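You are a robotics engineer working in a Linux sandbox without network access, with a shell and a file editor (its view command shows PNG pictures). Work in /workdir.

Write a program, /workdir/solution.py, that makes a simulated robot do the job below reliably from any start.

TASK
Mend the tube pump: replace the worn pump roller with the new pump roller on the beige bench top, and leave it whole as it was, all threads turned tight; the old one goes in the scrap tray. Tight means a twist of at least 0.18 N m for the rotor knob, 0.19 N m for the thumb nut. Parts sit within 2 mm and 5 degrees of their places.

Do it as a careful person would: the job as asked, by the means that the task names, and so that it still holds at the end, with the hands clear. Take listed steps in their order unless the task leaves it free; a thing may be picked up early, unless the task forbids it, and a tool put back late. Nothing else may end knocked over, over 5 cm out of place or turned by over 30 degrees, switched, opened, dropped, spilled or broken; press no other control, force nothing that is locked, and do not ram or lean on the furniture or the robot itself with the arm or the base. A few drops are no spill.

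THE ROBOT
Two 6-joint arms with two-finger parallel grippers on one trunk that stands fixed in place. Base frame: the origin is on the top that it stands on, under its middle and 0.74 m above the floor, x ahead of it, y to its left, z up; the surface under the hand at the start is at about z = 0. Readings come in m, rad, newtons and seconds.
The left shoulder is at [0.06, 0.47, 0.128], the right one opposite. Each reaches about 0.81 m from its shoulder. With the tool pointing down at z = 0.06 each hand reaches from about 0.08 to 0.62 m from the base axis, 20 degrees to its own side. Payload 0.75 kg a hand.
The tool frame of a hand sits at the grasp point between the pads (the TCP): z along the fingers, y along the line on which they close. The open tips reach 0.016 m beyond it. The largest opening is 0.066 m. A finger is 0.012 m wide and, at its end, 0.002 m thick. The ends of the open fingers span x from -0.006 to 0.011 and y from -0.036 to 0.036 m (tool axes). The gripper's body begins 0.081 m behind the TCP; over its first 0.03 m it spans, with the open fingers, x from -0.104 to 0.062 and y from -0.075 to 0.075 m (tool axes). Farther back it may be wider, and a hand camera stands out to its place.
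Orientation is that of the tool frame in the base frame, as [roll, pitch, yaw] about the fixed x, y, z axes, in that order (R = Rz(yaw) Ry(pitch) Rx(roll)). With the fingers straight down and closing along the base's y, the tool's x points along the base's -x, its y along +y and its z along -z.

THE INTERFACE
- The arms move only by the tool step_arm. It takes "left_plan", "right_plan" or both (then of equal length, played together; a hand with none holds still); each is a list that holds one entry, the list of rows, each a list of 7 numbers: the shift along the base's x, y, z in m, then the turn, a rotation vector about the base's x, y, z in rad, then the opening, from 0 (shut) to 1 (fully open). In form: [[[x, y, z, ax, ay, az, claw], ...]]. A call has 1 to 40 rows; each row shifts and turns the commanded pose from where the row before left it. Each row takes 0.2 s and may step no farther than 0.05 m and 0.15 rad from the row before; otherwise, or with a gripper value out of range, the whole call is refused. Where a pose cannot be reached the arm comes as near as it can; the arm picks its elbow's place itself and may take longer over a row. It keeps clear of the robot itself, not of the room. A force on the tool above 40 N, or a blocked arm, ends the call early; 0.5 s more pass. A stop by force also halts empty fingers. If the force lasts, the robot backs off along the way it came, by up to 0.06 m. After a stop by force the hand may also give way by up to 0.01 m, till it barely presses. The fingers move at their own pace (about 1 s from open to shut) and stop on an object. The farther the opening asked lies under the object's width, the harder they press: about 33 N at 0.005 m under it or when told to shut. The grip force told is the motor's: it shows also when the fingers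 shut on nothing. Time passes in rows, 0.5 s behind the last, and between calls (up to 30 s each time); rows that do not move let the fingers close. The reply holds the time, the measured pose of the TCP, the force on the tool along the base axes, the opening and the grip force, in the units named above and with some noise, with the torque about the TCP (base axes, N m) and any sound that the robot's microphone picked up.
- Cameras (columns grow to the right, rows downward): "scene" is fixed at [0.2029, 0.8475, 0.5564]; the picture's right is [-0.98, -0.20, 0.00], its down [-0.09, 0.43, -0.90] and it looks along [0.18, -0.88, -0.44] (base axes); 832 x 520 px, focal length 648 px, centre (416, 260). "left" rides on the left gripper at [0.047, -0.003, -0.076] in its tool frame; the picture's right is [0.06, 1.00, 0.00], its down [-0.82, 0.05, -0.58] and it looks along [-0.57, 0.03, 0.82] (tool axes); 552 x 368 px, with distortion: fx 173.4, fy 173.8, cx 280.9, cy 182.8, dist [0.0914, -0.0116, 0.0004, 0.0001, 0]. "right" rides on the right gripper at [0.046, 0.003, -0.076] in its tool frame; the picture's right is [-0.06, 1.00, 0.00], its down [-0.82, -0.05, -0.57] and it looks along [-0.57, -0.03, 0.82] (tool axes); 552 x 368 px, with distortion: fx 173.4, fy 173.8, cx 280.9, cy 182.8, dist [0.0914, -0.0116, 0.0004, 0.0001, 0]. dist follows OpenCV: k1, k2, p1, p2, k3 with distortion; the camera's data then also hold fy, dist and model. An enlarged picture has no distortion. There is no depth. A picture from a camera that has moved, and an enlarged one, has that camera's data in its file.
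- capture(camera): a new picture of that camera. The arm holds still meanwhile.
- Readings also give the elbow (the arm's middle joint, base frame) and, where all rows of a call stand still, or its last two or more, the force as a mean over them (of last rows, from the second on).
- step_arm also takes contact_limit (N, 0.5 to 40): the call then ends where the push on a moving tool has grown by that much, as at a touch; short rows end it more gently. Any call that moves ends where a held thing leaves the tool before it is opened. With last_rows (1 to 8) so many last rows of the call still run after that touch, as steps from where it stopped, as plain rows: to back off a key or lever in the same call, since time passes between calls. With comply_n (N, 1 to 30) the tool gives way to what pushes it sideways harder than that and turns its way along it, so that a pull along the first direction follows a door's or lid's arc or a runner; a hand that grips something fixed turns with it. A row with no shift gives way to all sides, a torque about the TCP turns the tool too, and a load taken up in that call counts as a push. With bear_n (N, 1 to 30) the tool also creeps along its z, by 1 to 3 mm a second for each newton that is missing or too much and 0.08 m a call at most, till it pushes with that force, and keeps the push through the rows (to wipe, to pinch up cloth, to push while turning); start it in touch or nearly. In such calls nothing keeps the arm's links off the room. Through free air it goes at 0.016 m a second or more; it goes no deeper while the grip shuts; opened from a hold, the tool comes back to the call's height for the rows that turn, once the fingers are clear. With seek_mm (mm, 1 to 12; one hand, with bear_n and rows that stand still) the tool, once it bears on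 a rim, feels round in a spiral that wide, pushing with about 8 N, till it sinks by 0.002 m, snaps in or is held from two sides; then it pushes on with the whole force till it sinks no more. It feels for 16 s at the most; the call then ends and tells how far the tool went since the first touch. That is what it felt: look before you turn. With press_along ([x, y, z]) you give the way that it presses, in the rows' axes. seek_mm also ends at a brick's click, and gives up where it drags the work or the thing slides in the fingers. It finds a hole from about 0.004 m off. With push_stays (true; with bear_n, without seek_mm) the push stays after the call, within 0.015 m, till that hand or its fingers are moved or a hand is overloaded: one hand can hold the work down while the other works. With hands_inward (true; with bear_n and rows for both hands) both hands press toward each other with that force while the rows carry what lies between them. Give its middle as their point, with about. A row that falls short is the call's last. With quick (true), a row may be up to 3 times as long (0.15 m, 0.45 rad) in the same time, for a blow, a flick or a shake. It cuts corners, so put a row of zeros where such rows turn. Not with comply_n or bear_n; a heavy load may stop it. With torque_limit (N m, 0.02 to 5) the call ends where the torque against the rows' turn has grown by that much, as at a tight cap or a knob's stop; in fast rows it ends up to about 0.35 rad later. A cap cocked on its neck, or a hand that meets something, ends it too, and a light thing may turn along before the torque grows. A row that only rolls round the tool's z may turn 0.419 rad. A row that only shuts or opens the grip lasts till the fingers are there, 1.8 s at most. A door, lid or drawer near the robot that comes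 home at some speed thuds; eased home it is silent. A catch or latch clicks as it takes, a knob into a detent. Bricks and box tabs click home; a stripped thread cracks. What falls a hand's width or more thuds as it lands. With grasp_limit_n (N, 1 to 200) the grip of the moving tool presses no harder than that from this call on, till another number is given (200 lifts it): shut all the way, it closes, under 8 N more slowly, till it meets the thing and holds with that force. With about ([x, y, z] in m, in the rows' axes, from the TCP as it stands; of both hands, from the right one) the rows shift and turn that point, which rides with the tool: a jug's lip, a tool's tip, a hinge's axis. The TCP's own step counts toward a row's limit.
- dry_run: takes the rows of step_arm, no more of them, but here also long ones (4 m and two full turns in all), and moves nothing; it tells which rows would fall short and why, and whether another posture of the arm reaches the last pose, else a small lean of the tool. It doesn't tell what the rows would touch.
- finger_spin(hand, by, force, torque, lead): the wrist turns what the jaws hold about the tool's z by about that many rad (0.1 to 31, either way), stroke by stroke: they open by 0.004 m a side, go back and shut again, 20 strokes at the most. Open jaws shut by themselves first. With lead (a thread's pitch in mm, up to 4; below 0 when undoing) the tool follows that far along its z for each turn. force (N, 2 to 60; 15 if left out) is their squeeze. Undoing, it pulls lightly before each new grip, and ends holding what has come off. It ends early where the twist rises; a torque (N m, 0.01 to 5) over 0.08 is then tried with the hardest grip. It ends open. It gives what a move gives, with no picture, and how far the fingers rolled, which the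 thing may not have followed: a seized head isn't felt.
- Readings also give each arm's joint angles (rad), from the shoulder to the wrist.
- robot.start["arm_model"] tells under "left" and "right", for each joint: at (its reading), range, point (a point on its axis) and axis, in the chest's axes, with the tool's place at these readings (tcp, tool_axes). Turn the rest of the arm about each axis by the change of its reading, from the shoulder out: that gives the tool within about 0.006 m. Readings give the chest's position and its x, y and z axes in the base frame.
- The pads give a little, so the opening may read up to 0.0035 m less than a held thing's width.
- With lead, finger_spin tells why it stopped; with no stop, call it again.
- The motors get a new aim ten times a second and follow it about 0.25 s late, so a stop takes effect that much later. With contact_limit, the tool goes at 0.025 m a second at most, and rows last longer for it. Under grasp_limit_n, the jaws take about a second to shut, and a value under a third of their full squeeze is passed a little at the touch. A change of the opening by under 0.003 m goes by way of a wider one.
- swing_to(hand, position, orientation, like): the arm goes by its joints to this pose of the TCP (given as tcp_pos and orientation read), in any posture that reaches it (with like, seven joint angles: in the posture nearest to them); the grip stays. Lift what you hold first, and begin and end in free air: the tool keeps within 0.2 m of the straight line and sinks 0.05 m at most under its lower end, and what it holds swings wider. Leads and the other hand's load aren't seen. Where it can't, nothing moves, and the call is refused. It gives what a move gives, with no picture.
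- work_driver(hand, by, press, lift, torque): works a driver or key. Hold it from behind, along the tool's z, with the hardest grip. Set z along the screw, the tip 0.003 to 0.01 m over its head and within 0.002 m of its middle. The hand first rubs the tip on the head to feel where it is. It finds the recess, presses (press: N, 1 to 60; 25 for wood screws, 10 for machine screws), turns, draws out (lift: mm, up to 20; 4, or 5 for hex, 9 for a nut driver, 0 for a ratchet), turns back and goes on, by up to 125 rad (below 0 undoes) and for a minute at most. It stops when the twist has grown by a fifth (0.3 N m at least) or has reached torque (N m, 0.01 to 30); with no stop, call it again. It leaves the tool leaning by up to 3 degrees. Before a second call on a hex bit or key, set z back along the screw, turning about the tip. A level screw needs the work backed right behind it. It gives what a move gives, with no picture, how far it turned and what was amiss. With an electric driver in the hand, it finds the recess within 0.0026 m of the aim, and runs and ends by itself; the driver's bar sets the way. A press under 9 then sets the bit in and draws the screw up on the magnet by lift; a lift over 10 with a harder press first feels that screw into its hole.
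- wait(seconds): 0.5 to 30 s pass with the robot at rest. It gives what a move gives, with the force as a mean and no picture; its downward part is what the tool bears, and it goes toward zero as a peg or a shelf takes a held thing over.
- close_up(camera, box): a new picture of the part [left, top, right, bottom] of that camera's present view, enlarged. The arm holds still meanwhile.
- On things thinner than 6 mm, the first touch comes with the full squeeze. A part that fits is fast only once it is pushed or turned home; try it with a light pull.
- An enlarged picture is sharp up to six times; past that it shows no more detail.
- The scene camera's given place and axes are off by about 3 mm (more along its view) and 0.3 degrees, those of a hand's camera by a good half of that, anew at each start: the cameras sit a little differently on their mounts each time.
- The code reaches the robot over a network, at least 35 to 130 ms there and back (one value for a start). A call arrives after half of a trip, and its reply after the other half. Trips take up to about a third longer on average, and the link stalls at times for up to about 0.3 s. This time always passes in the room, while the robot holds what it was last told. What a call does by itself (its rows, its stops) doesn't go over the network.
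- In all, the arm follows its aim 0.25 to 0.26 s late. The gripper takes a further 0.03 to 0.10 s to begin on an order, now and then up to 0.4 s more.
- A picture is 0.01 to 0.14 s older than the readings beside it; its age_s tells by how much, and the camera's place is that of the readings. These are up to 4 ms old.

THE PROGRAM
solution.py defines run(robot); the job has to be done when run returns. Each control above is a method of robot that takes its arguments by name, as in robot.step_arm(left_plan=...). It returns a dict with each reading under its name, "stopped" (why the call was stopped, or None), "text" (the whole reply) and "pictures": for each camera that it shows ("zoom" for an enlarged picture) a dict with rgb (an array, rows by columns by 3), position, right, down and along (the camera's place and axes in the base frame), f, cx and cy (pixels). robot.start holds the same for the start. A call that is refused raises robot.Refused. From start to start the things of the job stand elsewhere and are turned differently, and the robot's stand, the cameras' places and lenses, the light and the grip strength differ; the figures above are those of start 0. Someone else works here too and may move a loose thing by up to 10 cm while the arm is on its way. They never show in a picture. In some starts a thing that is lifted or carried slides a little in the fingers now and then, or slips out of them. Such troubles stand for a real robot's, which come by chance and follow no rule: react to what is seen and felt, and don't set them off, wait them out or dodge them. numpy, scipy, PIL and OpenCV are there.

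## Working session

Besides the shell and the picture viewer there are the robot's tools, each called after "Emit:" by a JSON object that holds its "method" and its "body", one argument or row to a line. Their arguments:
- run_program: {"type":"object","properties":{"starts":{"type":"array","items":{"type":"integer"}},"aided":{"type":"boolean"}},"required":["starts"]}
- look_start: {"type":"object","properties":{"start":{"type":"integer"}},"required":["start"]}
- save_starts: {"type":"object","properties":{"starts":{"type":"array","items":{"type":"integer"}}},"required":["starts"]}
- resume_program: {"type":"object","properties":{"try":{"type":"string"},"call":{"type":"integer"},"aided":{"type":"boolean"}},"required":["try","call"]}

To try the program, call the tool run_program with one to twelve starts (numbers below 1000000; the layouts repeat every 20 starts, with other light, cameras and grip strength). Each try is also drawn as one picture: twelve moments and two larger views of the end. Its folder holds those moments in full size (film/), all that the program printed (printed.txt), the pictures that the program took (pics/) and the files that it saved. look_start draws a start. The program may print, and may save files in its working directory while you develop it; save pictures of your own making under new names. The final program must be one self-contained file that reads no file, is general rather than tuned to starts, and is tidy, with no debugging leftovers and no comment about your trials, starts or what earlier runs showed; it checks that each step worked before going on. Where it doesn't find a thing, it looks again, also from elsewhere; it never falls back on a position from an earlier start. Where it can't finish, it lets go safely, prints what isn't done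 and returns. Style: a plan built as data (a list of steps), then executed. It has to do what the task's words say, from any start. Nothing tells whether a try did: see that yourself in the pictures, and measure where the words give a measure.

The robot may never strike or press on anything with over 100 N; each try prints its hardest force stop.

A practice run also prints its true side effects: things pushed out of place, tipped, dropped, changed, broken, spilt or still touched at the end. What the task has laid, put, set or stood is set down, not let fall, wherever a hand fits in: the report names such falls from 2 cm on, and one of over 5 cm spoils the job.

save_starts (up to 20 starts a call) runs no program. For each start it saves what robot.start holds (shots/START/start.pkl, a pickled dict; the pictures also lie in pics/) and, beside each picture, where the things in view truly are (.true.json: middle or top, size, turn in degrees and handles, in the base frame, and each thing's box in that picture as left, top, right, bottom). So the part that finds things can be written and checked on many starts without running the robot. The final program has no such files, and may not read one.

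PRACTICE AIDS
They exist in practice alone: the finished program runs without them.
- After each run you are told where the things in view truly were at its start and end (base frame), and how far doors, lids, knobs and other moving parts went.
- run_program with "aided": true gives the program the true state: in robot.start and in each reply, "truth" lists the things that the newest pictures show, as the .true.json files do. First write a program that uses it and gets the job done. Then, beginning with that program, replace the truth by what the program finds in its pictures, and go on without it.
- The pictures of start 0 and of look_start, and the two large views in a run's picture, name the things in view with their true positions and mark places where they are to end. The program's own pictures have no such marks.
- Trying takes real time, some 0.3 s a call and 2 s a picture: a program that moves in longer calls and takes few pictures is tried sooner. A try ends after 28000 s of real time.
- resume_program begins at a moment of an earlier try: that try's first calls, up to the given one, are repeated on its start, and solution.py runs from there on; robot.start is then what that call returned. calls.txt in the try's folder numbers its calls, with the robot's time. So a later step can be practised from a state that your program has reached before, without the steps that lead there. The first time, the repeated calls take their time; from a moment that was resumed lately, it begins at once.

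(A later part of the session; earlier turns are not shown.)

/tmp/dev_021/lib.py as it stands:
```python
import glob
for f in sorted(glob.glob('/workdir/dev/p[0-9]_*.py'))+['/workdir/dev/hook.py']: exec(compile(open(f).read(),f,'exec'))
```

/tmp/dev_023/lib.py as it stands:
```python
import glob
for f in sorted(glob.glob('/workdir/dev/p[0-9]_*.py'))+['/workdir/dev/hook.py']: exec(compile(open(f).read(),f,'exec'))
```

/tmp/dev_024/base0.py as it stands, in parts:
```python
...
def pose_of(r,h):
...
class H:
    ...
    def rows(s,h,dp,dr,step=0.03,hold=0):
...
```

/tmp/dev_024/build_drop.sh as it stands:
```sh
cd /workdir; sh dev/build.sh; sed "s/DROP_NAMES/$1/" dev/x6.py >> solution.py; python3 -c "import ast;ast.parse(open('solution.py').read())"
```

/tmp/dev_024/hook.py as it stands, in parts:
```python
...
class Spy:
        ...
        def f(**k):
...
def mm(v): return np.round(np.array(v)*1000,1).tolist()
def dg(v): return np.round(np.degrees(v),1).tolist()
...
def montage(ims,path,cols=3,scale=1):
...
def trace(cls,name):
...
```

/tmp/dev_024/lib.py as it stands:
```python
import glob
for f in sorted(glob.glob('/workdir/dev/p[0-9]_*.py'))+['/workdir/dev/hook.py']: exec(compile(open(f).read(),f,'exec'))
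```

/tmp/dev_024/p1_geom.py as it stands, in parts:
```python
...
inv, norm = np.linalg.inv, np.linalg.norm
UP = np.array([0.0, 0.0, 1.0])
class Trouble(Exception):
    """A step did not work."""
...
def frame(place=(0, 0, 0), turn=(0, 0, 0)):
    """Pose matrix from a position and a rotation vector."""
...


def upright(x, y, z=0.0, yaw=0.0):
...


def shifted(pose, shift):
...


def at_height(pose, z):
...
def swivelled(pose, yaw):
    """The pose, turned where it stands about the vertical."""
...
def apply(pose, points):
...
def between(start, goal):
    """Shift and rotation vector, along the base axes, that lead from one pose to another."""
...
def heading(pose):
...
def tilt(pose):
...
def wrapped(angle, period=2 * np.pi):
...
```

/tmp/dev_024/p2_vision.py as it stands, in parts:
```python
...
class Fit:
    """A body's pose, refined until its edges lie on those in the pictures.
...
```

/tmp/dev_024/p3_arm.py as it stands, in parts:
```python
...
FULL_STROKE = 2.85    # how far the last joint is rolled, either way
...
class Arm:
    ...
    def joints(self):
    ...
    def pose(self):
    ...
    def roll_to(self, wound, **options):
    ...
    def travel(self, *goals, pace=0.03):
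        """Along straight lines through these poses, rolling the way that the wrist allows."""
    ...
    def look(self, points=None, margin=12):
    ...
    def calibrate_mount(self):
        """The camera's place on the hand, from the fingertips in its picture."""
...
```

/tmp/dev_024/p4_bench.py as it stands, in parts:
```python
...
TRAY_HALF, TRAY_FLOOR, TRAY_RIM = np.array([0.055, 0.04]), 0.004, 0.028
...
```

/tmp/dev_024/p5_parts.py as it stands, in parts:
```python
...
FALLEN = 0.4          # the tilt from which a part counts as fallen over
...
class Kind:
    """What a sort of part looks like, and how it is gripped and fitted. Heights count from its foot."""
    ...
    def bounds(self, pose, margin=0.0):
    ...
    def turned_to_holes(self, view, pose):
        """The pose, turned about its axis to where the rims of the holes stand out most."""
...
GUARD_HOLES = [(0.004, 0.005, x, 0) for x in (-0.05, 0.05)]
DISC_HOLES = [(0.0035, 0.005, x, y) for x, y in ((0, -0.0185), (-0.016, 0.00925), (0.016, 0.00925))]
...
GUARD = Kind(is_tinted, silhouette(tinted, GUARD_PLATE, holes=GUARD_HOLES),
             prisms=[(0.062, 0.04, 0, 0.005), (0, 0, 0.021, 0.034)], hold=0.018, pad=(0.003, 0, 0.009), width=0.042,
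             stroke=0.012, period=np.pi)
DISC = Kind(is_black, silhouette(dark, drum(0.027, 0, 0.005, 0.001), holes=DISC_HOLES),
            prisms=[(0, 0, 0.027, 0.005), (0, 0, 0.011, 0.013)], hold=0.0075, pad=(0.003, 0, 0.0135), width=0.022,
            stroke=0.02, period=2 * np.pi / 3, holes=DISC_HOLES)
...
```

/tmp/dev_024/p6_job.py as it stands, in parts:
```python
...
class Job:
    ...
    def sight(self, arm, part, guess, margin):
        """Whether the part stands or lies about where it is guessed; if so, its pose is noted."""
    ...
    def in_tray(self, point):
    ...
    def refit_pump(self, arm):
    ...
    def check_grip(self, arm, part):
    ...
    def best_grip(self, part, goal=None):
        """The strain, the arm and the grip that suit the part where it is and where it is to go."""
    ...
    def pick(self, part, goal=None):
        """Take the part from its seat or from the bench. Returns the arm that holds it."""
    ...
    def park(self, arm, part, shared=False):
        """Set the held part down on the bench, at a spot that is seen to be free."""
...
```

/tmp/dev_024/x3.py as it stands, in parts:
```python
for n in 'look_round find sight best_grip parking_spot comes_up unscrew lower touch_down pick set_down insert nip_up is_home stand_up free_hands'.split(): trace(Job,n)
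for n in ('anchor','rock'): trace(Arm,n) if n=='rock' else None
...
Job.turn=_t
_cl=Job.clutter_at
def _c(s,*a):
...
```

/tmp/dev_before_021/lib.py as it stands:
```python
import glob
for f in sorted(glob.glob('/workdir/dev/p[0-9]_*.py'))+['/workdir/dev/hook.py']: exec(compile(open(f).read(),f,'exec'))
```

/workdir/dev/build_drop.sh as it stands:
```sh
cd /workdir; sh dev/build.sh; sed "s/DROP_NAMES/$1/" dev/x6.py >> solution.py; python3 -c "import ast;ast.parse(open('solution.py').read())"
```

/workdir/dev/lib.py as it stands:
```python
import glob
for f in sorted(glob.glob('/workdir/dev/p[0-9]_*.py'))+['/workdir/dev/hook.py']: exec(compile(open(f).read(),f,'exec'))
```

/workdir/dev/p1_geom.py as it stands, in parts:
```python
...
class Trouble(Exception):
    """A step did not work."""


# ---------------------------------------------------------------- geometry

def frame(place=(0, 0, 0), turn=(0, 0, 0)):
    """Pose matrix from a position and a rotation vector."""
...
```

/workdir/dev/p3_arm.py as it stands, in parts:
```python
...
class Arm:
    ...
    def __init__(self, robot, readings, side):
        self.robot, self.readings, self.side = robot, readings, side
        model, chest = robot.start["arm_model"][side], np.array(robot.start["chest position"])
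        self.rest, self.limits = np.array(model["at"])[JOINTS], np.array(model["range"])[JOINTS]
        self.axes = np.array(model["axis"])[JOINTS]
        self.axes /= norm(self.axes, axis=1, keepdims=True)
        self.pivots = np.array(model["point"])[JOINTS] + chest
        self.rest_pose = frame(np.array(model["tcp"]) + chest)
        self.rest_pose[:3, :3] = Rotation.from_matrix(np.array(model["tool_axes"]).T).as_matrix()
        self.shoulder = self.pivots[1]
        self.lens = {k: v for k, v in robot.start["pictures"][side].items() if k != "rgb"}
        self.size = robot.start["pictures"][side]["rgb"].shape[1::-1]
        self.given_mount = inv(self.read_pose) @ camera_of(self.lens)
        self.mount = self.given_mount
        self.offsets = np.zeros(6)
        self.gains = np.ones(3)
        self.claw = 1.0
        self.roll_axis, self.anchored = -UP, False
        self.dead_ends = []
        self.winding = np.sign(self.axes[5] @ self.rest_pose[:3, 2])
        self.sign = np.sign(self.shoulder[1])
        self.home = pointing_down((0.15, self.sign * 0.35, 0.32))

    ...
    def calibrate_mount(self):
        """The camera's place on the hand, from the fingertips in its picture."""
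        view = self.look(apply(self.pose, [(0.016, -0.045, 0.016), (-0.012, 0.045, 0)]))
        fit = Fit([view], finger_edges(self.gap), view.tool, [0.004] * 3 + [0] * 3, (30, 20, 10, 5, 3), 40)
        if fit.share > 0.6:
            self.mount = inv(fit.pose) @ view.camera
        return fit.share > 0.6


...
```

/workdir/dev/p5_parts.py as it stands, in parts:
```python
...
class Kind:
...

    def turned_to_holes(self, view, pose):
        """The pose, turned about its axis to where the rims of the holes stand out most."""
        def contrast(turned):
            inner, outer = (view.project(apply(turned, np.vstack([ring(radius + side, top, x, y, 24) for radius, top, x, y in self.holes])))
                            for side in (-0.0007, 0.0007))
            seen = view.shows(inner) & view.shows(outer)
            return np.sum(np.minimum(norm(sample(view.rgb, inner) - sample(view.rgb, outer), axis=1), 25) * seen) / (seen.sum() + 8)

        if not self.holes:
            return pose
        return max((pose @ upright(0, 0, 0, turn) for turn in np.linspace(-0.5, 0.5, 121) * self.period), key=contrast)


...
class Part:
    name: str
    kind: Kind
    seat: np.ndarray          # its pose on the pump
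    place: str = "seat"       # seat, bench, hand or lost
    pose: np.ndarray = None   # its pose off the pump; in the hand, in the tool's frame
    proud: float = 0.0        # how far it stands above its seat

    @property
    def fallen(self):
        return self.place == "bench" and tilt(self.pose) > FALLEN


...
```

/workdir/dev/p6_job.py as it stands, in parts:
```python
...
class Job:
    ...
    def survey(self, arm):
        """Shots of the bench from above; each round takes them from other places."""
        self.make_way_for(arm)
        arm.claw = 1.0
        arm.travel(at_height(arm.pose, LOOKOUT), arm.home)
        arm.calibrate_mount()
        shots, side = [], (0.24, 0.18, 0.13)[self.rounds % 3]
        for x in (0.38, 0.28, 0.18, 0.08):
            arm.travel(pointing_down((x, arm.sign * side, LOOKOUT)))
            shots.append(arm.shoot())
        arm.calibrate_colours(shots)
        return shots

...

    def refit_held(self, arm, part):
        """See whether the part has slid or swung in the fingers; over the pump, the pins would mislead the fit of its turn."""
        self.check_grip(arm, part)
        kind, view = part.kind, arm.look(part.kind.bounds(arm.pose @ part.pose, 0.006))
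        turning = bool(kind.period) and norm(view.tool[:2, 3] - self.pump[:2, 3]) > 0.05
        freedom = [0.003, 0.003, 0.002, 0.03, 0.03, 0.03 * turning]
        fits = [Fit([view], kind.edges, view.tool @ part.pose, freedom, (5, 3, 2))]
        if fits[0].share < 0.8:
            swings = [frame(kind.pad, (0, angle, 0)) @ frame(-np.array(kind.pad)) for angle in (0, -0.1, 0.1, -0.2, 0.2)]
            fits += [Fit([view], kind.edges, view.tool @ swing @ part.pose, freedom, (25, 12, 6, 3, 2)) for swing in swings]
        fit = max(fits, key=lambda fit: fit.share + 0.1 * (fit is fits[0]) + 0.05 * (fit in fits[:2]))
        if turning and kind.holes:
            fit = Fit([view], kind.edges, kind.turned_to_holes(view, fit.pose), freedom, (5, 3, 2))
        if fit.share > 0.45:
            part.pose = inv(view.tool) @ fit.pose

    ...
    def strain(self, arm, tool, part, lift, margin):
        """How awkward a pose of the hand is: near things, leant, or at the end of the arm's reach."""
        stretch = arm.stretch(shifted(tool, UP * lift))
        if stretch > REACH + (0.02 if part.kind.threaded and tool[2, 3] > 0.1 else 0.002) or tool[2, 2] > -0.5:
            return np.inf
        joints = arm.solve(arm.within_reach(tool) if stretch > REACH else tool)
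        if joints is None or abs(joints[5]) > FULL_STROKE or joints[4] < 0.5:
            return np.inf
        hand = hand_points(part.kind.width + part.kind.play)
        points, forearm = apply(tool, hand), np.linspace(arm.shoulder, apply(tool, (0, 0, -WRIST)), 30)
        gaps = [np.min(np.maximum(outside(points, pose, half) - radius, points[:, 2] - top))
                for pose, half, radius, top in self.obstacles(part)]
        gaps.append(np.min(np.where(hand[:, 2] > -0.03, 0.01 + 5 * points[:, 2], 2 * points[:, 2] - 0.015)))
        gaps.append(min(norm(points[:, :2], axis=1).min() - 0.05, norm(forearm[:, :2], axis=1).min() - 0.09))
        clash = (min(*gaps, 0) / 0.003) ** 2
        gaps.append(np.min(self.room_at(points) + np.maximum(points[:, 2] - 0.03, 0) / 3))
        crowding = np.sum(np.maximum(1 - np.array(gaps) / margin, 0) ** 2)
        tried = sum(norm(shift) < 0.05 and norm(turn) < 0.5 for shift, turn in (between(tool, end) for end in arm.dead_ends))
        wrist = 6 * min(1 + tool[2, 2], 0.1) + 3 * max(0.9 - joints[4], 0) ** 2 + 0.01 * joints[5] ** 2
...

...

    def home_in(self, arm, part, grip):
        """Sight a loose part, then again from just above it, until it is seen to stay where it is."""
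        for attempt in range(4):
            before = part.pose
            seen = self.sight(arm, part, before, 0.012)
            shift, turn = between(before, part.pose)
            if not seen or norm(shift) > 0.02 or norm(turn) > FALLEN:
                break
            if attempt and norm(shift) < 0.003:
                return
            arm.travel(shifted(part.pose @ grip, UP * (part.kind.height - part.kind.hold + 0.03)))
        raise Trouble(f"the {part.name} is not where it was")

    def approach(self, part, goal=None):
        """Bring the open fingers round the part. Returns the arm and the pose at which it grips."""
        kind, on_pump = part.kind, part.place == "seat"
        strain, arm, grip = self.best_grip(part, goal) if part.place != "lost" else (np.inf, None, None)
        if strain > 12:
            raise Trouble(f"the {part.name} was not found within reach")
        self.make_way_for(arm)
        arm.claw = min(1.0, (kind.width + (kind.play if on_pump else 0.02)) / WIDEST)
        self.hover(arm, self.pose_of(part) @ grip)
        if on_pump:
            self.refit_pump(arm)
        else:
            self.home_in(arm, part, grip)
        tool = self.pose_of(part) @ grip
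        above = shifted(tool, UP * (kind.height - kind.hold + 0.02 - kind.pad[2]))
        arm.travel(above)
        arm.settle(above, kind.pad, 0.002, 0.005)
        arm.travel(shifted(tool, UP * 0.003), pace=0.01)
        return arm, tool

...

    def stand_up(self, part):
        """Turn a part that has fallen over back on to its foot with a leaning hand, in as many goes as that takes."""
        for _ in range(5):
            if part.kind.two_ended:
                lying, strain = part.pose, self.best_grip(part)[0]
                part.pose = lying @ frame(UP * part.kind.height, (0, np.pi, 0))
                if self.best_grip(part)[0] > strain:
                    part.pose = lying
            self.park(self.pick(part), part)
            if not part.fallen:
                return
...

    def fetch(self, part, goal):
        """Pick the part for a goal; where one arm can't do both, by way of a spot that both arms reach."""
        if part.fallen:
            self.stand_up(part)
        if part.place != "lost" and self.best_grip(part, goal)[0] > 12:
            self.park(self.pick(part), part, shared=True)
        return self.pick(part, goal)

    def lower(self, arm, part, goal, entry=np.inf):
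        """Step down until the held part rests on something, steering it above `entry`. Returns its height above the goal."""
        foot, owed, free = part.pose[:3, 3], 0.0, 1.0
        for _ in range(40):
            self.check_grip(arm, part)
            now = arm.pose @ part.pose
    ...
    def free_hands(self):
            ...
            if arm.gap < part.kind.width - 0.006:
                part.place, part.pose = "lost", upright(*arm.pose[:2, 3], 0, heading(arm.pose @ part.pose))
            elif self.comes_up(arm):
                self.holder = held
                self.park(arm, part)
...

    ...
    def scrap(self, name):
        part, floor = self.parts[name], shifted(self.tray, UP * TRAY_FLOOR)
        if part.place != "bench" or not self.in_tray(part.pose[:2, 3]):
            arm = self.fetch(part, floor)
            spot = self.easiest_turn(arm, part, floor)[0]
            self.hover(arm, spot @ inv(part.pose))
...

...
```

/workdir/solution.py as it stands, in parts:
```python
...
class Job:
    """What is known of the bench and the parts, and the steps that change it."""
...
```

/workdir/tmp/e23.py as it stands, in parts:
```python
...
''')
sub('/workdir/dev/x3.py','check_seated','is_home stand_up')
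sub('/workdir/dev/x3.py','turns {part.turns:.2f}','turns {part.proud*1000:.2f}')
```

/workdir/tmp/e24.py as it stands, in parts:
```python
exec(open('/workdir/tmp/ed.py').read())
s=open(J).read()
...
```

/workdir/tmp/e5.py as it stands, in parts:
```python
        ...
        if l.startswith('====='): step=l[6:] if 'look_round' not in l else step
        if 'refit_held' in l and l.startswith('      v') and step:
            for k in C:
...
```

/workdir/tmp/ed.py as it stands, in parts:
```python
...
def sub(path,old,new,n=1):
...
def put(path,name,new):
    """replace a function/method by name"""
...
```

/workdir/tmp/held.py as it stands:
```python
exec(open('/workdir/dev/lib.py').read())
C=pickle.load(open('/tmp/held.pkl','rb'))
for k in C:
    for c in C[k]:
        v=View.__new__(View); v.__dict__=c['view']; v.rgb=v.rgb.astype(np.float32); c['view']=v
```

View /workdir/tmp/a.png

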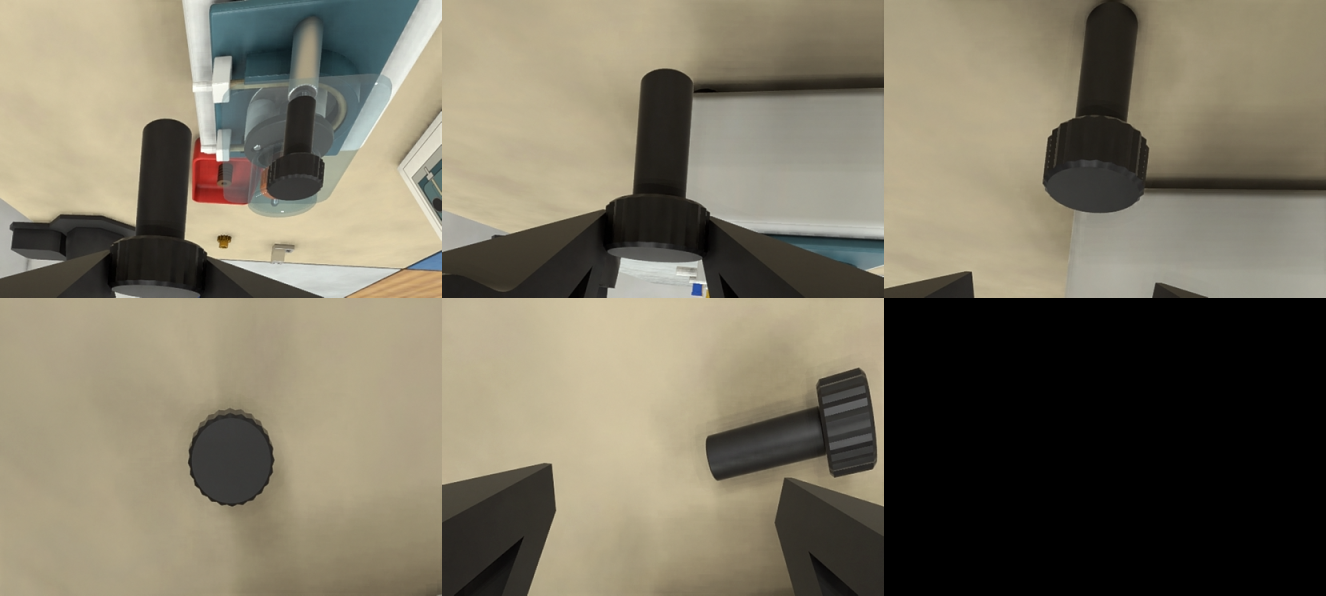

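```bash
cd /workdir && cat > tmp/f2.py <<'E'
exec(open('/workdir/tmp/held.py').read())
cs=C['disc']; print(len(cs),cs[0].keys(),cs[0]['true'])
for lab,over in (('over',1),('bench',0)):
    out=[]
    for c in cs:
        if bool(c['over'])!=bool(over): continue
        v=c['view']; fr=[.003,.003,.002,.03,.03,0]
        f0=Fit([v],DISC.edges,c['guess'],fr,(5,3,2))
        p=DISC.turned_to_holes(v,f0.pose); f1=Fit([v],DISC.edges,p,[.003,.003,.002,.03,.03,.03],(5,3,2))
        ty=np.radians(c['true']['yaw'])
        out.append([c['guess'][2,3]*1000,f0.share,f1.share,*[np.degrees(wrapped(heading(x)-ty,DISC.period)) for x in (f0.pose,p,f1.pose)]])
    out=np.array(out); print(lab,len(out)); print(out[:40].round(2))
ov=[c for c in cs if c['over']][:12]
montage([c['view'].rgb for c in ov],'tmp/a.png',4,.7)
E
python3 tmp/f2.py
```

```text
161 dict_keys(['run', 'i', 'step', 'view', 'guess', 'true', 'over', 'pump']) {'name': 'rotor disc', 'centre': [0.32, 0.05, 0.134], 'size': [0.054, 0.054, 0.013], 'yaw': -91.0, 'tilt': 0, 'foot_top_z': [0.127, 0.141]}
over 103
[[127.96   0.69   0.7    1.12   2.12   0.55]
 [131.57   0.67   0.69  -0.04  -3.03   0.13]
 [129.77   0.69   0.68  -0.34   0.66   0.16]
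 [126.72   0.53   0.52  -0.01  -3.01   0.44]
 [135.18   0.61   0.61   0.61  -1.38   0.5 ]
 [134.4    0.63   0.64   1.01  -1.99   1.02]
 [123.13   0.74   0.76  -1.92  -1.92  -2.17]
 [133.9    0.74   0.77  -3.32  -4.32  -3.56]
 [130.4    0.7    0.71  -3.07  -0.07  -3.05]
 [126.93   0.65   0.72   2.08   3.08   1.47]
 [134.55   0.82   0.82   1.13  -1.86   1.05]
 [133.29   0.85   0.86   1.22   2.22   1.24]
 [127.31   0.64   0.63   0.51  -2.49  -0.32]
 [137.92   0.51   0.62 -20.87  -1.87   0.85]
 [126.31   0.5    0.7  -21.03  -0.03   0.75]
 [130.26   0.5    0.64 -20.53   2.46   0.56]
 [126.51   0.51   0.64 -19.43  -0.45   0.53]
 [129.66   0.47   0.65 -18.76   1.23   0.86]
 [128.17   0.5    0.63 -17.29   1.68   1.63]
 [127.58   0.56   0.66 -17.39  -2.41   1.31]
 [139.67   0.49   0.53  20.36   1.36  -0.51]
 [131.7    0.44   0.51  19.85  -2.12  -0.21]
 [129.43   0.53   0.65  18.69  -1.29  -0.81]
 [128.12   0.54   0.6   18.84   0.86  -0.12]
 [127.08   0.48   0.58  19.14   3.13   0.28]
 [128.07   0.51   0.65  18.62   2.62  -0.05]
 [126.91   0.51   0.63  17.74   0.74  -0.48]
 [139.99   0.54   0.74  21.97   0.98  -0.37]
 [133.88   0.5    0.66  22.23   3.23   0.12]
 [128.24   0.52   0.64  21.84   2.85   0.78]
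 [127.59   0.49   0.68  21.01  -1.98   0.47]
 [128.17   0.49   0.67  19.85  -2.15   0.24]
 [127.39   0.49   0.65  19.19   3.19   0.59]
 [128.64   0.49   0.66  17.83  -3.17  -0.15]
 [139.96   0.49   0.81  22.18  -0.81   0.53]
 [132.75   0.51   0.71  22.28  -1.72   0.57]
 [128.69   0.42   0.68  25.58   1.58   0.48]
 [128.29   0.45   0.69  26.49  -0.5    0.39]
 [129.07   0.34   0.44  27.05   0.04  -1.61]
 [128.57   0.43   0.67  27.6    0.62   0.34]]
bench 58
[[ 44.23   0.75   0.94   5.02   2.02   0.28]
 [ 26.07   0.85   0.85   0.06  -0.93  -0.05]
 [ 48.64   0.87   0.86  -0.05  -1.05   0.25]
 [ 24.25   0.81   0.83   0.53   2.53   0.68]
 [ 45.74   0.93   0.95  -2.02  -1.02  -2.58]
 [ 26.75   0.85   0.84  -2.49  -2.49  -2.46]
 [ 45.84   0.96   0.95   1.65   2.65   1.38]
 [ 27.56   0.85   0.85   1.81   3.81   1.85]
 [ 45.87   0.93   0.95   0.83  -0.16   0.88]
 [ 25.59   0.78   0.84 -20.95   1.03   0.95]
 [ 50.65   0.75   0.96 -16.97   0.02   1.01]
 [ 26.55   0.78   0.82  22.7    2.72   1.31]
 [ 49.98   0.77   0.97  18.27   2.29   0.26]
 [ 28.72   0.71   0.85  22.88   0.89  -0.03]
 [ 50.53   0.67   0.96  16.93   0.94   0.15]
 [ 23.46   0.1    0.12  14.47   9.48   9.  ]
 [ 23.03   0.64   0.83  21.89  -0.09   0.58]
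 [ 49.28   0.57   0.94  28.06   3.06   0.53]
 [ 22.74   0.83   0.85  -0.5    0.5    0.5 ]
 [ 49.22   0.91   0.91   1.27   2.26   1.27]
 [ 21.87   0.75   0.83   3.06   2.06   0.43]
 [ 43.69   0.88   0.88   2.     3.     1.41]
 [ 26.87   0.81   0.85   1.07   0.07   1.15]
 [ 23.61   0.69   0.8   -2.78   1.22   0.49]
 [ 49.57   0.89   0.85  -1.48  -3.48  -2.07]
 [ 21.67   0.74   0.76   1.18  -2.82  -1.46]
 [ 17.1    0.66   0.66  -1.08  -1.08  -0.88]
 [ 45.76   0.84   0.85   0.62  -0.38   0.3 ]
 [ 32.92   0.85   0.85   0.67  -0.32   0.85]
 [ 44.12   0.92   0.92  -0.3    0.7   -0.43]
 [ 27.58   0.82   0.84   0.2    0.2   -0.59]
 [ 47.23   0.84   0.84  -1.32  -0.32  -1.19]
 [ 32.58   0.85   0.85  -2.11  -2.11  -2.15]
 [ 42.19   0.88   0.89   0.61  -1.39   0.31]
 [ 26.79   0.8    0.84   1.34   0.34  -0.13]
 [ 45.63   0.84   0.84   0.93  -1.07   1.42]
 [ 26.04   0.71   0.95   3.31  -0.69   1.55]
 [ 51.7    0.92   0.92   0.77  -2.23   0.57]
 [ 20.74   0.65   0.74  -0.99  -0.99   0.74]
 [ 44.85   0.73   0.79  -0.35  -0.35   0.37]]
```

View /workdir/tmp/a.png

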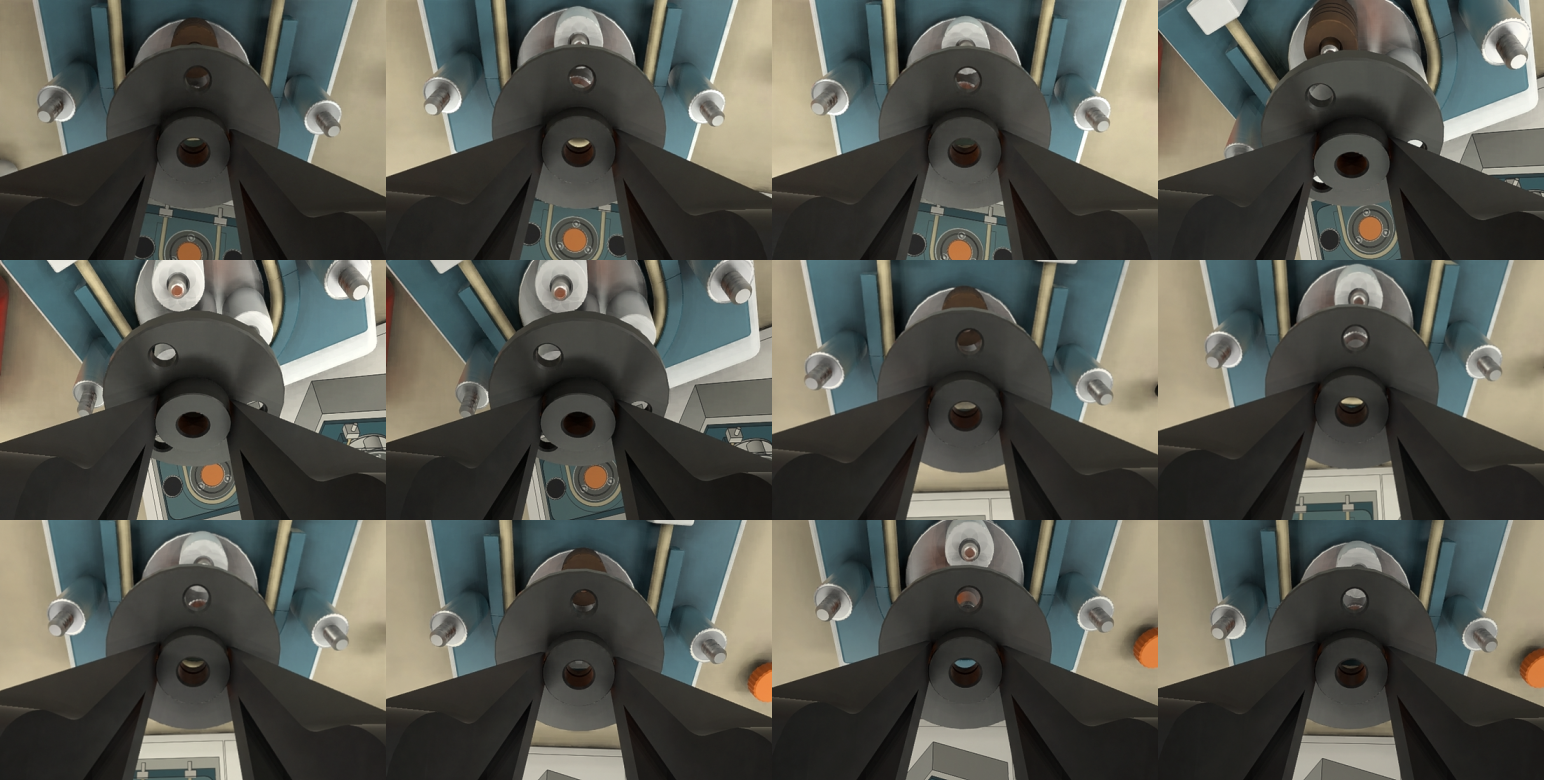

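```bash
cd /workdir && python3 - <<'E'
exec(open('/workdir/tmp/ed.py').read())
sub(P,'''    def turned_to_holes(self, view, pose):''','''    def fit_held(self, view, guess):
        """A fit of it in the fingers, where it may have slid, swung or turned; a small change counts as likelier."""
        freedom = [0.003, 0.003, 0.002, 0.03, 0.03, 0.03 * bool(self.period)]
        fits = [Fit([view], self.edges, guess, freedom, (5, 3, 2))]
        if fits[0].share < 0.8:
            pads = view.tool @ frame(self.pad)
            turns = [(0, swing, 0) for swing in (0, -0.1, 0.1, -0.2, 0.2)] + [(0, 0, -0.08), (0, 0, 0.08)] * bool(self.period)
            fits += [Fit([view], self.edges, pads @ frame(turn=turn) @ inv(pads) @ guess, freedom, (25, 12, 6, 3, 2)) for turn in turns]
        fit = max(fits, key=lambda fit: fit.share + 0.03 * (fit is fits[0]) - 0.5 * norm(between(guess, fit.pose)[1][:2]))
        return Fit([view], self.edges, self.turned_to_holes(view, fit.pose), freedom, (5, 3, 2))

    def turned_to_holes(self, view, pose):''')
put(J,'refit_held','''
    def refit_held(self, arm, part):
        """See whether the part has moved in the fingers."""
        self.check_grip(arm, part)
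        view = arm.look(part.kind.bounds(arm.pose @ part.pose, 0.006))
        fit = part.kind.fit_held(view, view.tool @ part.pose)
        if fit.share > 0.35:
            part.pose = inv(view.tool) @ fit.pose
''')
E
cat > tmp/f3.py <<'E'
exec(open('/workdir/tmp/held.py').read())
from multiprocessing import Pool
print(C['guard'][0]['pump'], os.cpu_count())
def one(a):
    name,i=a; kind=dict(guard=GUARD,disc=DISC)[name]; c=C[name][i]; v=c['view']; rng=np.random.default_rng(i)
    ty=np.radians(c['true']['yaw']); g0=c['guess']; g0=swivelled(g0,wrapped(ty-heading(g0),kind.period)) if abs(wrapped(ty-heading(g0),kind.period))>.06 else g0
    f0=kind.fit_held(v,g0); h=frame((0,0,kind.hold))
    g=f0.pose@h@frame(rng.normal(0,.0015,3)*(1,1,.6),rng.normal(0,.05,3)*(.3,.6,1.5))@inv(h)
    f1=kind.fit_held(v,g); f2=kind.fit_held(v,f1.pose)
    H=[(x,y,0) for _,_,x,y in (GUARD_HOLES if kind is GUARD else DISC_HOLES)]
    D=lambda a,b: norm((apply(a,H)-apply(b,H))[:,:2],axis=1).max()*1000
    return [f0.share,np.degrees(wrapped(heading(f0.pose)-ty,kind.period)),np.degrees(tilt(f0.pose))-c['true']['tilt'],D(f0.pose,g0),D(g,f0.pose),D(f1.pose,f0.pose),D(f2.pose,f0.pose)]
if __name__=='__main__':
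  with Pool() as p:
    for name in('guard','disc'):
      for over in(1,0):
        R=np.array(p.map(one,[(name,i) for i,c in enumerate(C[name]) if bool(c['over'])==bool(over)]))
        print(name,'over' if over else 'bench',len(R))
        for k,l in enumerate('share yaw tilt moved slide err1 err2'.split()): print('   ',l,np.percentile(R[:,k],[0,5,25,50,75,90,95,100]).round(2))
E
time python3 tmp/f3.py
```

```text
{'name': 'pump drive', 'centre': [0.32, 0.05, 0.06], 'size': [0.14, 0.13, 0.119], 'yaw': -90.0, 'tilt': 0, 'foot_top_z': [0.0, 0.119]} 2
guard over 98
    share [0.45 0.46 0.51 0.54 0.56 0.58 0.59 0.63]
    yaw [-2.99 -1.76  0.21  0.69  1.14  1.67  1.82  2.17]
    tilt [-1.77 -0.95 -0.45 -0.03  0.54  1.02  1.23  2.1 ]
    moved [0.11 0.2  0.44 0.71 1.25 1.62 1.77 2.15]
    slide [ 0.11  1.67  2.77  4.44  6.32  8.02  8.67 10.88]
    err1 [0.   0.02 0.04 0.13 0.27 0.55 0.84 1.61]
    err2 [0.   0.01 0.03 0.07 0.17 0.46 0.84 1.57]
guard bench 45
    share [0.31 0.82 0.85 0.86 0.87 0.88 0.9  0.95]
    yaw [-2.99 -2.24  0.1   0.54  1.14  1.48  1.73  1.9 ]
    tilt [-1.59 -0.7  -0.25  0.11  0.4   0.73  0.93  1.64]
    moved [0.06 0.18 0.3  0.56 0.96 1.22 1.54 1.63]
    slide [ 1.07  1.2   2.68  3.92  5.59  6.6   7.59 10.02]
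    err1 [0.   0.   0.01 0.03 0.14 0.3  0.4  0.9 ]
    err2 [0.   0.   0.   0.01 0.09 0.28 0.33 0.53]
disc over 103
    share [0.51 0.59 0.65 0.7  0.78 0.83 0.85 0.92]
    yaw [-3.88 -2.28 -0.22  0.44  0.85  1.22  1.54  2.45]
    tilt [-2.27 -1.16 -0.31  0.51  1.03  1.49  1.88  2.4 ]
    moved [0.01 0.05 0.13 0.28 0.68 1.08 1.16 1.55]
    slide [0.42 1.27 2.08 2.8  3.69 4.77 5.54 5.97]
    err1 [0.   0.   0.   0.01 0.04 0.08 0.22 3.15]
    err2 [0.   0.   0.   0.01 0.02 0.06 0.1  0.5 ]
disc bench 58
    share [0.66 0.78 0.83 0.85 0.92 0.95 0.96 1.  ]
    yaw [-3.88 -2.63 -0.56  0.31  1.01  1.46  1.54  1.85]
    tilt [-1.59 -1.02  0.02  0.94  1.71  2.33  2.57  2.97]
    moved [0.03 0.09 0.26 0.48 1.04 1.61 1.85 2.64]
    slide [0.73 1.1  1.89 2.63 3.28 4.68 5.31 7.1 ]
    err1 [0.   0.   0.   0.01 0.03 0.07 0.1  0.55]
    err2 [0.   0.   0.   0.   0.02 0.04 0.07 0.31]
real	4m27.308s
user	6m52.455s
sys	0m1.453s
```

```bash
cd /workdir && cat > tmp/f4.py <<'E'
exec(open('/workdir/tmp/held.py').read())
kind=GUARD
for c in C['guard']:
    if not c['over'] or 'put_on' not in c['step']: continue
    v=c['view']; g=c['guess']; f=kind.fit_held(v,g); d=inv(g)@f.pose
    print(c['run'][-14:],c['i'],round(g[2,3]*1000),f'{f.share:.2f}',mm(d[:3,3]),dg(between(np.eye(4),d)[1]),'true rel',c['true']['yaw']-c['pump']['yaw'],c['true']['tilt'])
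E
time python3 tmp/f4.py
```

```text
021_start0 119 145 0.55 [0.0, 0.1, 0.2] [-0.1, -0.1, -0.0] true rel -1.0 1
021_start0 121 122 0.56 [0.1, 0.2, -0.1] [-0.1, 0.2, 0.0] true rel 0.0 1
021_start10 227 147 0.51 [0.1, 0.0, 0.1] [0.0, 0.2, -0.1] true rel 0.0 1
021_start10 229 117 0.46 [-0.3, 0.1, -0.4] [0.1, -0.9, -0.0] true rel 1.0 1
021_start10 231 133 0.45 [0.5, -0.1, 0.5] [0.2, 0.9, 0.1] true rel 1.0 1
021_start13 75 145 0.58 [-0.6, 0.2, 0.3] [1.1, -0.9, -0.0] true rel -1.0 2
021_start13 77 123 0.60 [-0.4, -0.1, 0.3] [0.4, -0.6, -0.0] true rel 0.0 2
021_start14 253 144 0.60 [-0.6, 0.2, -1.7] [0.6, -1.3, -1.8] true rel -2.0 1
021_start14 255 126 0.54 [-0.2, 0.2, -1.7] [0.2, -0.4, -1.8] true rel -2.0 1
021_start14 257 127 0.53 [-0.2, 0.1, -1.8] [0.1, -0.4, -1.8] true rel -3.0 0
021_start14 259 129 0.51 [-0.7, 0.1, -1.7] [0.0, -0.9, -1.7] true rel -2.0 1
021_start14 261 129 0.54 [-0.0, 0.2, -1.6] [0.4, 0.3, -1.7] true rel -2.0 1
021_start14 263 129 0.53 [-0.2, 0.1, -1.6] [0.4, -0.1, -1.7] true rel -3.0 1
021_start14 265 129 0.54 [0.0, 0.1, -1.6] [0.4, 0.3, -1.7] true rel -2.0 1
021_start18 109 145 0.53 [-0.5, 0.3, 0.2] [0.9, -0.7, 0.1] true rel -1.0 2
021_start18 111 123 0.49 [-0.5, 0.1, -0.0] [0.2, -0.9, -0.0] true rel 0.0 1
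021_start2 75 147 0.55 [-0.8, 0.2, 0.2] [0.3, -1.2, 0.0] true rel 0.0 1
021_start2 77 120 0.55 [0.3, 0.2, -0.2] [-0.1, 0.7, 0.1] true rel 0.0 2
021_start7 97 148 0.58 [0.7, 0.2, 0.3] [0.7, 1.2, -0.0] true rel 0.0 2
021_start7 99 120 0.55 [-1.0, -0.2, 0.3] [-1.1, -1.1, -0.2] true rel 0.0 3
021_start8 75 146 0.57 [-0.9, 0.0, 0.3] [0.8, -1.7, -0.2] true rel 0.0 2
021_start8 77 125 0.53 [-0.5, 0.0, 0.1] [0.1, -0.9, -0.3] true rel 0.0 1
021_start9 92 146 0.57 [-0.6, 0.2, 0.3] [1.2, -1.1, 0.0] true rel 0.0 2
021_start9 94 131 0.54 [-0.1, -0.0, -0.2] [-1.0, -0.1, -0.0] true rel 0.0 2
024_start40 168 153 0.63 [0.2, -0.0, -3.1] [-0.1, 0.6, -3.9] true rel -4.0 3
024_start40 170 128 0.53 [0.5, 0.2, -3.0] [0.9, 1.2, -3.8] true rel -4.0 1
024_start40 172 138 0.54 [-0.2, 0.1, -2.9] [-0.4, 0.3, -3.7] true rel -4.0 0
024_start40 174 133 0.54 [0.2, 0.1, -2.9] [-0.2, 1.0, -3.8] true rel -4.0 0
024_start40 176 137 0.56 [1.0, 0.1, -2.9] [0.6, 1.7, -3.9] true rel -4.0 1
024_start40 178 132 0.55 [0.0, 0.1, -2.8] [0.1, 0.1, -3.9] true rel -4.0 0
024_start40 180 137 0.57 [0.8, 0.1, -2.6] [0.9, 1.1, -4.0] true rel -4.0 1
024_start40 182 133 0.55 [1.2, 0.1, -2.6] [0.9, 1.7, -4.0] true rel -4.0 0
024_start40 184 136 0.57 [-0.1, 0.1, -2.3] [0.8, -1.0, -4.1] true rel -4.0 2
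024_start40 186 135 0.54 [0.9, -0.0, -2.5] [0.0, 0.6, -4.1] true rel -4.0 1
024_start40 188 136 0.56 [1.0, 0.1, -2.1] [0.6, 1.2, -4.4] true rel -5.0 1
024_start40 190 134 0.55 [0.8, 0.0, -2.1] [-0.0, 0.8, -4.4] true rel -5.0 1
024_start40 217 151 0.58 [0.2, 0.1, -0.0] [0.6, 0.4, -0.1] true rel 0.0 1
024_start40 219 128 0.54 [-0.6, 0.1, 0.0] [-0.4, -1.0, 0.1] true rel 0.0 1
024_start41 151 160 0.54 [0.0, -0.0, -2.6] [-0.3, 0.6, 0.4] true rel 1.0 2
024_start41 153 130 0.47 [0.1, 0.2, -0.2] [0.0, 0.3, 0.4] true rel 1.0 1
024_start46 161 152 0.52 [0.1, -0.1, -0.1] [-0.3, -0.0, 0.1] true rel 1.0 3
024_start46 163 130 0.47 [0.3, 0.2, -0.3] [-0.2, 0.7, 0.3] true rel 0.0 0
024_start47 121 151 0.55 [-0.2, 0.2, 0.1] [0.5, -0.4, 0.0] true rel -1.0 2
024_start47 123 127 0.58 [0.5, 0.2, -0.3] [-1.0, 0.9, 0.1] true rel 0.0 2
024_start50 156 154 0.51 [-0.2, -0.1, -0.2] [0.0, -0.3, -0.2] true rel 0.0 1
024_start50 158 130 0.48 [0.2, -0.1, -0.2] [-0.9, 0.8, 0.1] true rel 0.0 0
024_start54 133 154 0.59 [-0.2, 0.2, 0.1] [0.4, -0.4, 0.1] true rel 0.0 2
024_start54 135 134 0.58 [-0.0, 0.1, 0.1] [0.5, -0.1, 0.0] true rel 0.0 1
024_start56 121 152 0.61 [-0.3, 0.0, -1.6] [-0.3, -0.0, -5.1] true rel -5.0 2
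024_start56 123 129 0.44 [0.8, 0.2, -1.7] [0.9, 2.0, -4.6] true rel -5.0 2
024_start56 125 139 0.50 [0.7, -0.2, -1.5] [-0.5, 0.7, -5.2] true rel -5.0 3
024_start56 127 132 0.48 [1.1, -0.1, -1.7] [0.2, 1.9, -5.0] true rel -6.0 3
024_start56 129 139 0.54 [0.2, -0.4, -1.6] [-1.6, -0.3, -5.7] true rel -5.0 2
024_start56 131 133 0.45 [0.5, -0.4, -1.6] [-0.8, 0.5, -5.6] true rel -6.0 2
024_start56 133 139 0.54 [0.2, -0.0, -1.7] [-0.9, 0.6, -5.6] true rel -6.0 2
024_start56 135 136 0.47 [-0.0, -0.2, -1.6] [-1.5, -0.1, -5.9] true rel -5.0 1
024_start56 137 141 0.53 [0.2, -0.2, -1.6] [-1.0, 0.5, -5.9] true rel -6.0 2
024_start56 139 134 0.48 [0.2, -0.4, -1.7] [-1.3, 0.4, -6.2] true rel -6.0 1
024_start56 141 135 0.57 [0.2, -0.0, -1.6] [-1.2, 0.5, -5.9] true rel -6.0 1
024_start56 143 135 0.55 [0.2, -0.1, -1.5] [-1.1, 0.4, -6.0] true rel -6.0 1
024_start56 169 150 0.62 [-0.5, 0.5, -3.0] [0.3, 0.5, -3.9] true rel -4.0 2
024_start56 171 130 0.48 [-0.3, 0.4, -3.1] [0.3, 0.6, -4.0] true rel -3.0 0
024_start56 173 139 0.53 [0.7, 0.2, -3.0] [0.5, 1.4, -3.5] true rel -4.0 2
024_start56 175 133 0.47 [1.1, 0.2, -3.0] [1.0, 2.2, -3.4] true rel -4.0 2
024_start56 177 136 0.51 [0.1, -0.2, -3.1] [-1.9, -0.8, -4.0] true rel -4.0 2
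024_start56 179 132 0.47 [0.1, -0.3, -3.1] [-1.9, -0.7, -4.2] true rel -4.0 2
024_start56 181 141 0.58 [-0.4, 0.4, -2.8] [0.2, 0.9, -4.5] true rel -5.0 1
024_start56 183 132 0.48 [-0.4, 0.4, -3.0] [0.1, 1.0, -4.5] true rel -4.0 0
024_start56 185 141 0.55 [-0.1, 0.1, -2.8] [-1.1, 0.2, -4.6] true rel -5.0 2
024_start56 187 137 0.47 [0.4, 0.3, -2.8] [0.8, 2.0, -4.1] true rel -4.0 2
024_start56 189 137 0.51 [-0.2, 0.0, -2.8] [-0.8, 0.3, -4.7] true rel -4.0 2
024_start56 191 137 0.52 [-0.2, 0.0, -2.8] [-0.9, 0.3, -4.7] true rel -4.0 2
024_start56 217 150 0.58 [0.1, 0.1, 0.2] [1.0, 0.4, 0.3] true rel 0.0 2
024_start56 219 131 0.49 [-0.2, -0.0, 0.2] [0.3, -0.2, -0.1] true rel 0.0 0
real	0m37.714s
user	0m36.067s
sys	0m1.381s
```

```bash
cd /workdir && python3 - <<'E'
exec(open('/workdir/tmp/ed.py').read())
sub(G,'''    """A step did not work."""
''','''    """A step did not work."""


class Moved(Trouble):
    """A loose part is seen to lie otherwise than was thought."""
''')
put(J,'home_in','''
    def home_in(self, arm, part, grip):
        """Sight a loose part, then again from just above it, until it is seen to stay where it is.

        The leaning hand that comes for a fallen part sees it only from close by.
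        """
        for attempt in range(int(part.fallen), 5):
            before = part.pose
            if attempt:
                arm.travel(shifted(before @ grip, UP * (part.kind.height - part.kind.hold + 0.03)))
            if not self.sight(arm, part, before, 0.012):
                break
            shift, turn = between(before, part.pose)
            if norm(shift) > 0.02 or norm(turn) > FALLEN:
                raise Moved()
            if attempt and norm(shift) < 0.003:
                return
        raise Trouble(f"the {part.name} is not where it was")

    def true_up(self, arm, part):
        """Correct the camera's place on the hand, so that a part on the pump is seen to stand still as the wrist rolls."""
        turns, places = [], []
        for wound in (-2.1, 0, 2.1):
            arm.roll_to(wound)
            turns.append(self.refit_pump(arm).tool[:2, :2])
            places.append(apply(self.pose_of(part), UP * part.kind.hold)[:2])
        error = np.linalg.lstsq(np.vstack(turns - np.mean(turns, 0)), np.ravel(places - np.mean(places, 0)), rcond=None)[0]
        if norm(error) < 0.004:
            arm.mount, arm.trued = shifted(arm.mount, (*-error, 0)), True
''')
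sub(J,'''        if on_pump:
            self.refit_pump(arm)
        else:''','''        if on_pump and kind.threaded and not arm.trued:
            self.true_up(arm, part)
            arm.travel(at_height(self.pose_of(part) @ grip, arm.pose[2, 3]))
        if on_pump:
            self.refit_pump(arm)
        else:''')
sub(A,"self.mount = self.given_mount\n","self.mount, self.trued = self.given_mount, False\n")
sub(J,"        arm.calibrate_mount()\n","        if not arm.trued:\n            arm.calibrate_mount()\n")
sub(A,'''            self.mount = inv(fit.pose) @ view.camera
        return fit.share > 0.6
''','''            self.mount = inv(fit.pose) @ view.camera
''')
put(J,'stand_up','''
    def stand_up(self, part):
        """Take a fallen part with a leaning hand, and set it down on its foot or at least nearer to upright."""
        if part.kind.two_ended:
            lying, strain = part.pose, self.best_grip(part)[0]
            part.pose = lying @ frame(UP * part.kind.height, (0, np.pi, 0))
            if self.best_grip(part)[0] > strain:
                part.pose = lying
        self.park(self.pick(part), part)
''')
put(J,'fetch','''
    def fetch(self, part, goal):
        """Pick the part, upright, for a goal; where one arm can't do both, by way of a spot that both arms reach."""
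        for _ in range(9):
            with contextlib.suppress(Moved):
                if part.fallen:
                    self.stand_up(part)
                elif part.place != "lost" and self.best_grip(part, goal)[0] > 12:
                    self.park(self.pick(part), part, shared=True)
                else:
                    return self.pick(part, goal)
        raise Trouble(f"the {part.name} does not stay on its foot")
''')
sub(J,"if joints is None or abs(joints[5]) > FULL_STROKE or joints[4] < 0.5:","if joints is None or joints[2] > 2.47 or joints[4] < 0.5 or abs(joints[5]) > FULL_STROKE:")
sub(P,'''    proud: float = 0.0        # how far it stands above its seat
''','''    proud: float = 0.0        # how far it stands above its seat
    dropped: bool = False     # whether it has slipped from the fingers
''')
sub(J,'''                part.place, part.pose = "lost", upright(*arm.pose[:2, 3], 0, heading(arm.pose @ part.pose))
''','''                part.place, part.pose = "lost", upright(*arm.pose[:2, 3], 0, heading(arm.pose @ part.pose))
                part.dropped = True
''')
sub(J,'''        part, floor = self.parts[name], shifted(self.tray, UP * TRAY_FLOOR)
        if part.place != "bench" or not self.in_tray(part.pose[:2, 3]):
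''','''        part, floor = self.parts[name], shifted(self.tray, UP * TRAY_FLOOR)
        if part.dropped or part.place != "bench" or not self.in_tray(part.pose[:2, 3]):
            part.dropped = False
''')
E
cat > tmp/slips.py <<'E'
import pickle,glob,re,sys,numpy as np,os
for d in sorted(sum([glob.glob(a) for a in sys.argv[1:]],[])):
    if not os.path.exists(d+'/log.pkl') or not os.path.exists(d+'/trace.txt'): continue
    L=pickle.load(open(d+'/log.pkl','rb')); T=open(d+'/trace.txt').read().split('\n')
    for i,(n,name,k,r) in enumerate(L):
        if r['stopped'] and 'left the tool' in r['stopped']:
            side='left' if 'left_plan' in k else 'right'; rows=np.array(k[side+'_plan'][0])
            j=next(j for j,l in enumerate(T) if l.startswith(f'   ! {n} ')); step=[l for l in T[:j] if l.startswith('=====') and 'look' not in l][-1][6:]
            fn=next((re.search(r'\] (\w+)\(',l).group(1) for l in T[j:] if 'RAISED' in l or l.startswith('Trouble') if '] ' in l),'?')
            tr=r.get('truth',[]); pump=next((x for x in tr if x['name']=='pump drive'),None); p=np.array(r[side+'_tcp_pos'])
            print(d[5:],n,step,fn,re.search(r'row \d+',r['stopped']).group(0),'of',len(rows),'tcp',(p*1000).round(),'off pump',((p[:2]-pump['centre'][:2])*1000).round() if pump else '', 'cmd',(rows[:,:3].sum(0)*1000).round())
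E
python3 tmp/slips.py 'runs/01[7-9]*' 'runs/02*'
```

```text
021_start0 174 take_off guard set_down row 1 of 3 tcp [166. 231.  67.] off pump [-154.  181.] cmd [  1.  -2. -34.]
021_start0 479 put_on knob insert row 11 of 14 tcp [350. 161. 154.] off pump [ 29. 111.] cmd [ -45. -245.  118.]
021_start14 996 put_on disc insert row 1 of 12 tcp [335. 199.  46.] off pump [ 15. 149.] cmd [ -12. -154.  128.]
021_start4 312 take_off disc pick row 6 of 14 tcp [312. -80. 163.] off pump [ -8. -80.] cmd [ -34. -333.   -3.]
021_start6 456 put_on disc insert row 13 of 13 tcp [373.  -2. 153.] off pump [ 3. -2.] cmd [ -15. -238.  112.]
021_start6 566 put_on knob insert row 9 of 9 tcp [390.  -4. 143.] off pump [19. -4.] cmd [0. 0. 0.]
021_start9 131 take_off right nut unscrew row 9 of 14 tcp [323.  -1. 157.] off pump [-13. -55.] cmd [0. 0. 1.]
024_start40 223 take_off guard pick row 12 of 12 tcp [185. 225. 198.] off pump [-136.  174.] cmd [-141.  176.   30.]
024_start45 437 put_on disc insert row 8 of 17 tcp [372. 217. 162.] off pump [180. 125.] cmd [-196. -147.  114.]
024_start46 290 take_off disc insert row 16 of 16 tcp [ 323. -338.  164.] off pump [ -47. -337.] cmd [ -49. -345.    5.]
024_start46 424 put_on disc insert row 8 of 22 tcp [ 332. -300.  161.] off pump [ -38. -299.] cmd [ 49. 335. 121.]
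024_start46 1010 put_on right nut set_down row 6 of 6 tcp [234. 100.  73.] off pump [-138.   98.] cmd [  -1.    6. -159.]
```

```bash
cd /workdir && sed -i 's/ is_home stand_up free_hands/ is_home stand_up free_hands true_up/' dev/x3.py && python3 - <<'E'
s=open('/workdir/dev/x3.py').read()
s=s.replace("_cl=Job.clutter_at","""_tu=Job.true_up
def _u(s,arm,part):
    m=arm.mount; _tu(s,arm,part); print('      mount moved',mm((arm.mount-m)[:3,3]))
Job.true_up=_u
_cl=Job.clutter_at""")
open('/workdir/dev/x3.py','w').write(s)
E
sh dev/build_drop.sh "['knob',RNG.choice(['new roller','disc','guard','right nut']).item()]" && tail -14 solution.py | head -4 && rm -rf /tmp/dev_025 && cp -r dev /tmp/dev_025
```

```text
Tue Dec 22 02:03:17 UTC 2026

# practice only: open the fingers in mid-carry to exercise the recovery
RNG=np.random.default_rng(); DROPS=set(['knob',RNG.choice(['new roller','disc','guard','right nut']).item()])
_insert=Job.insert
```

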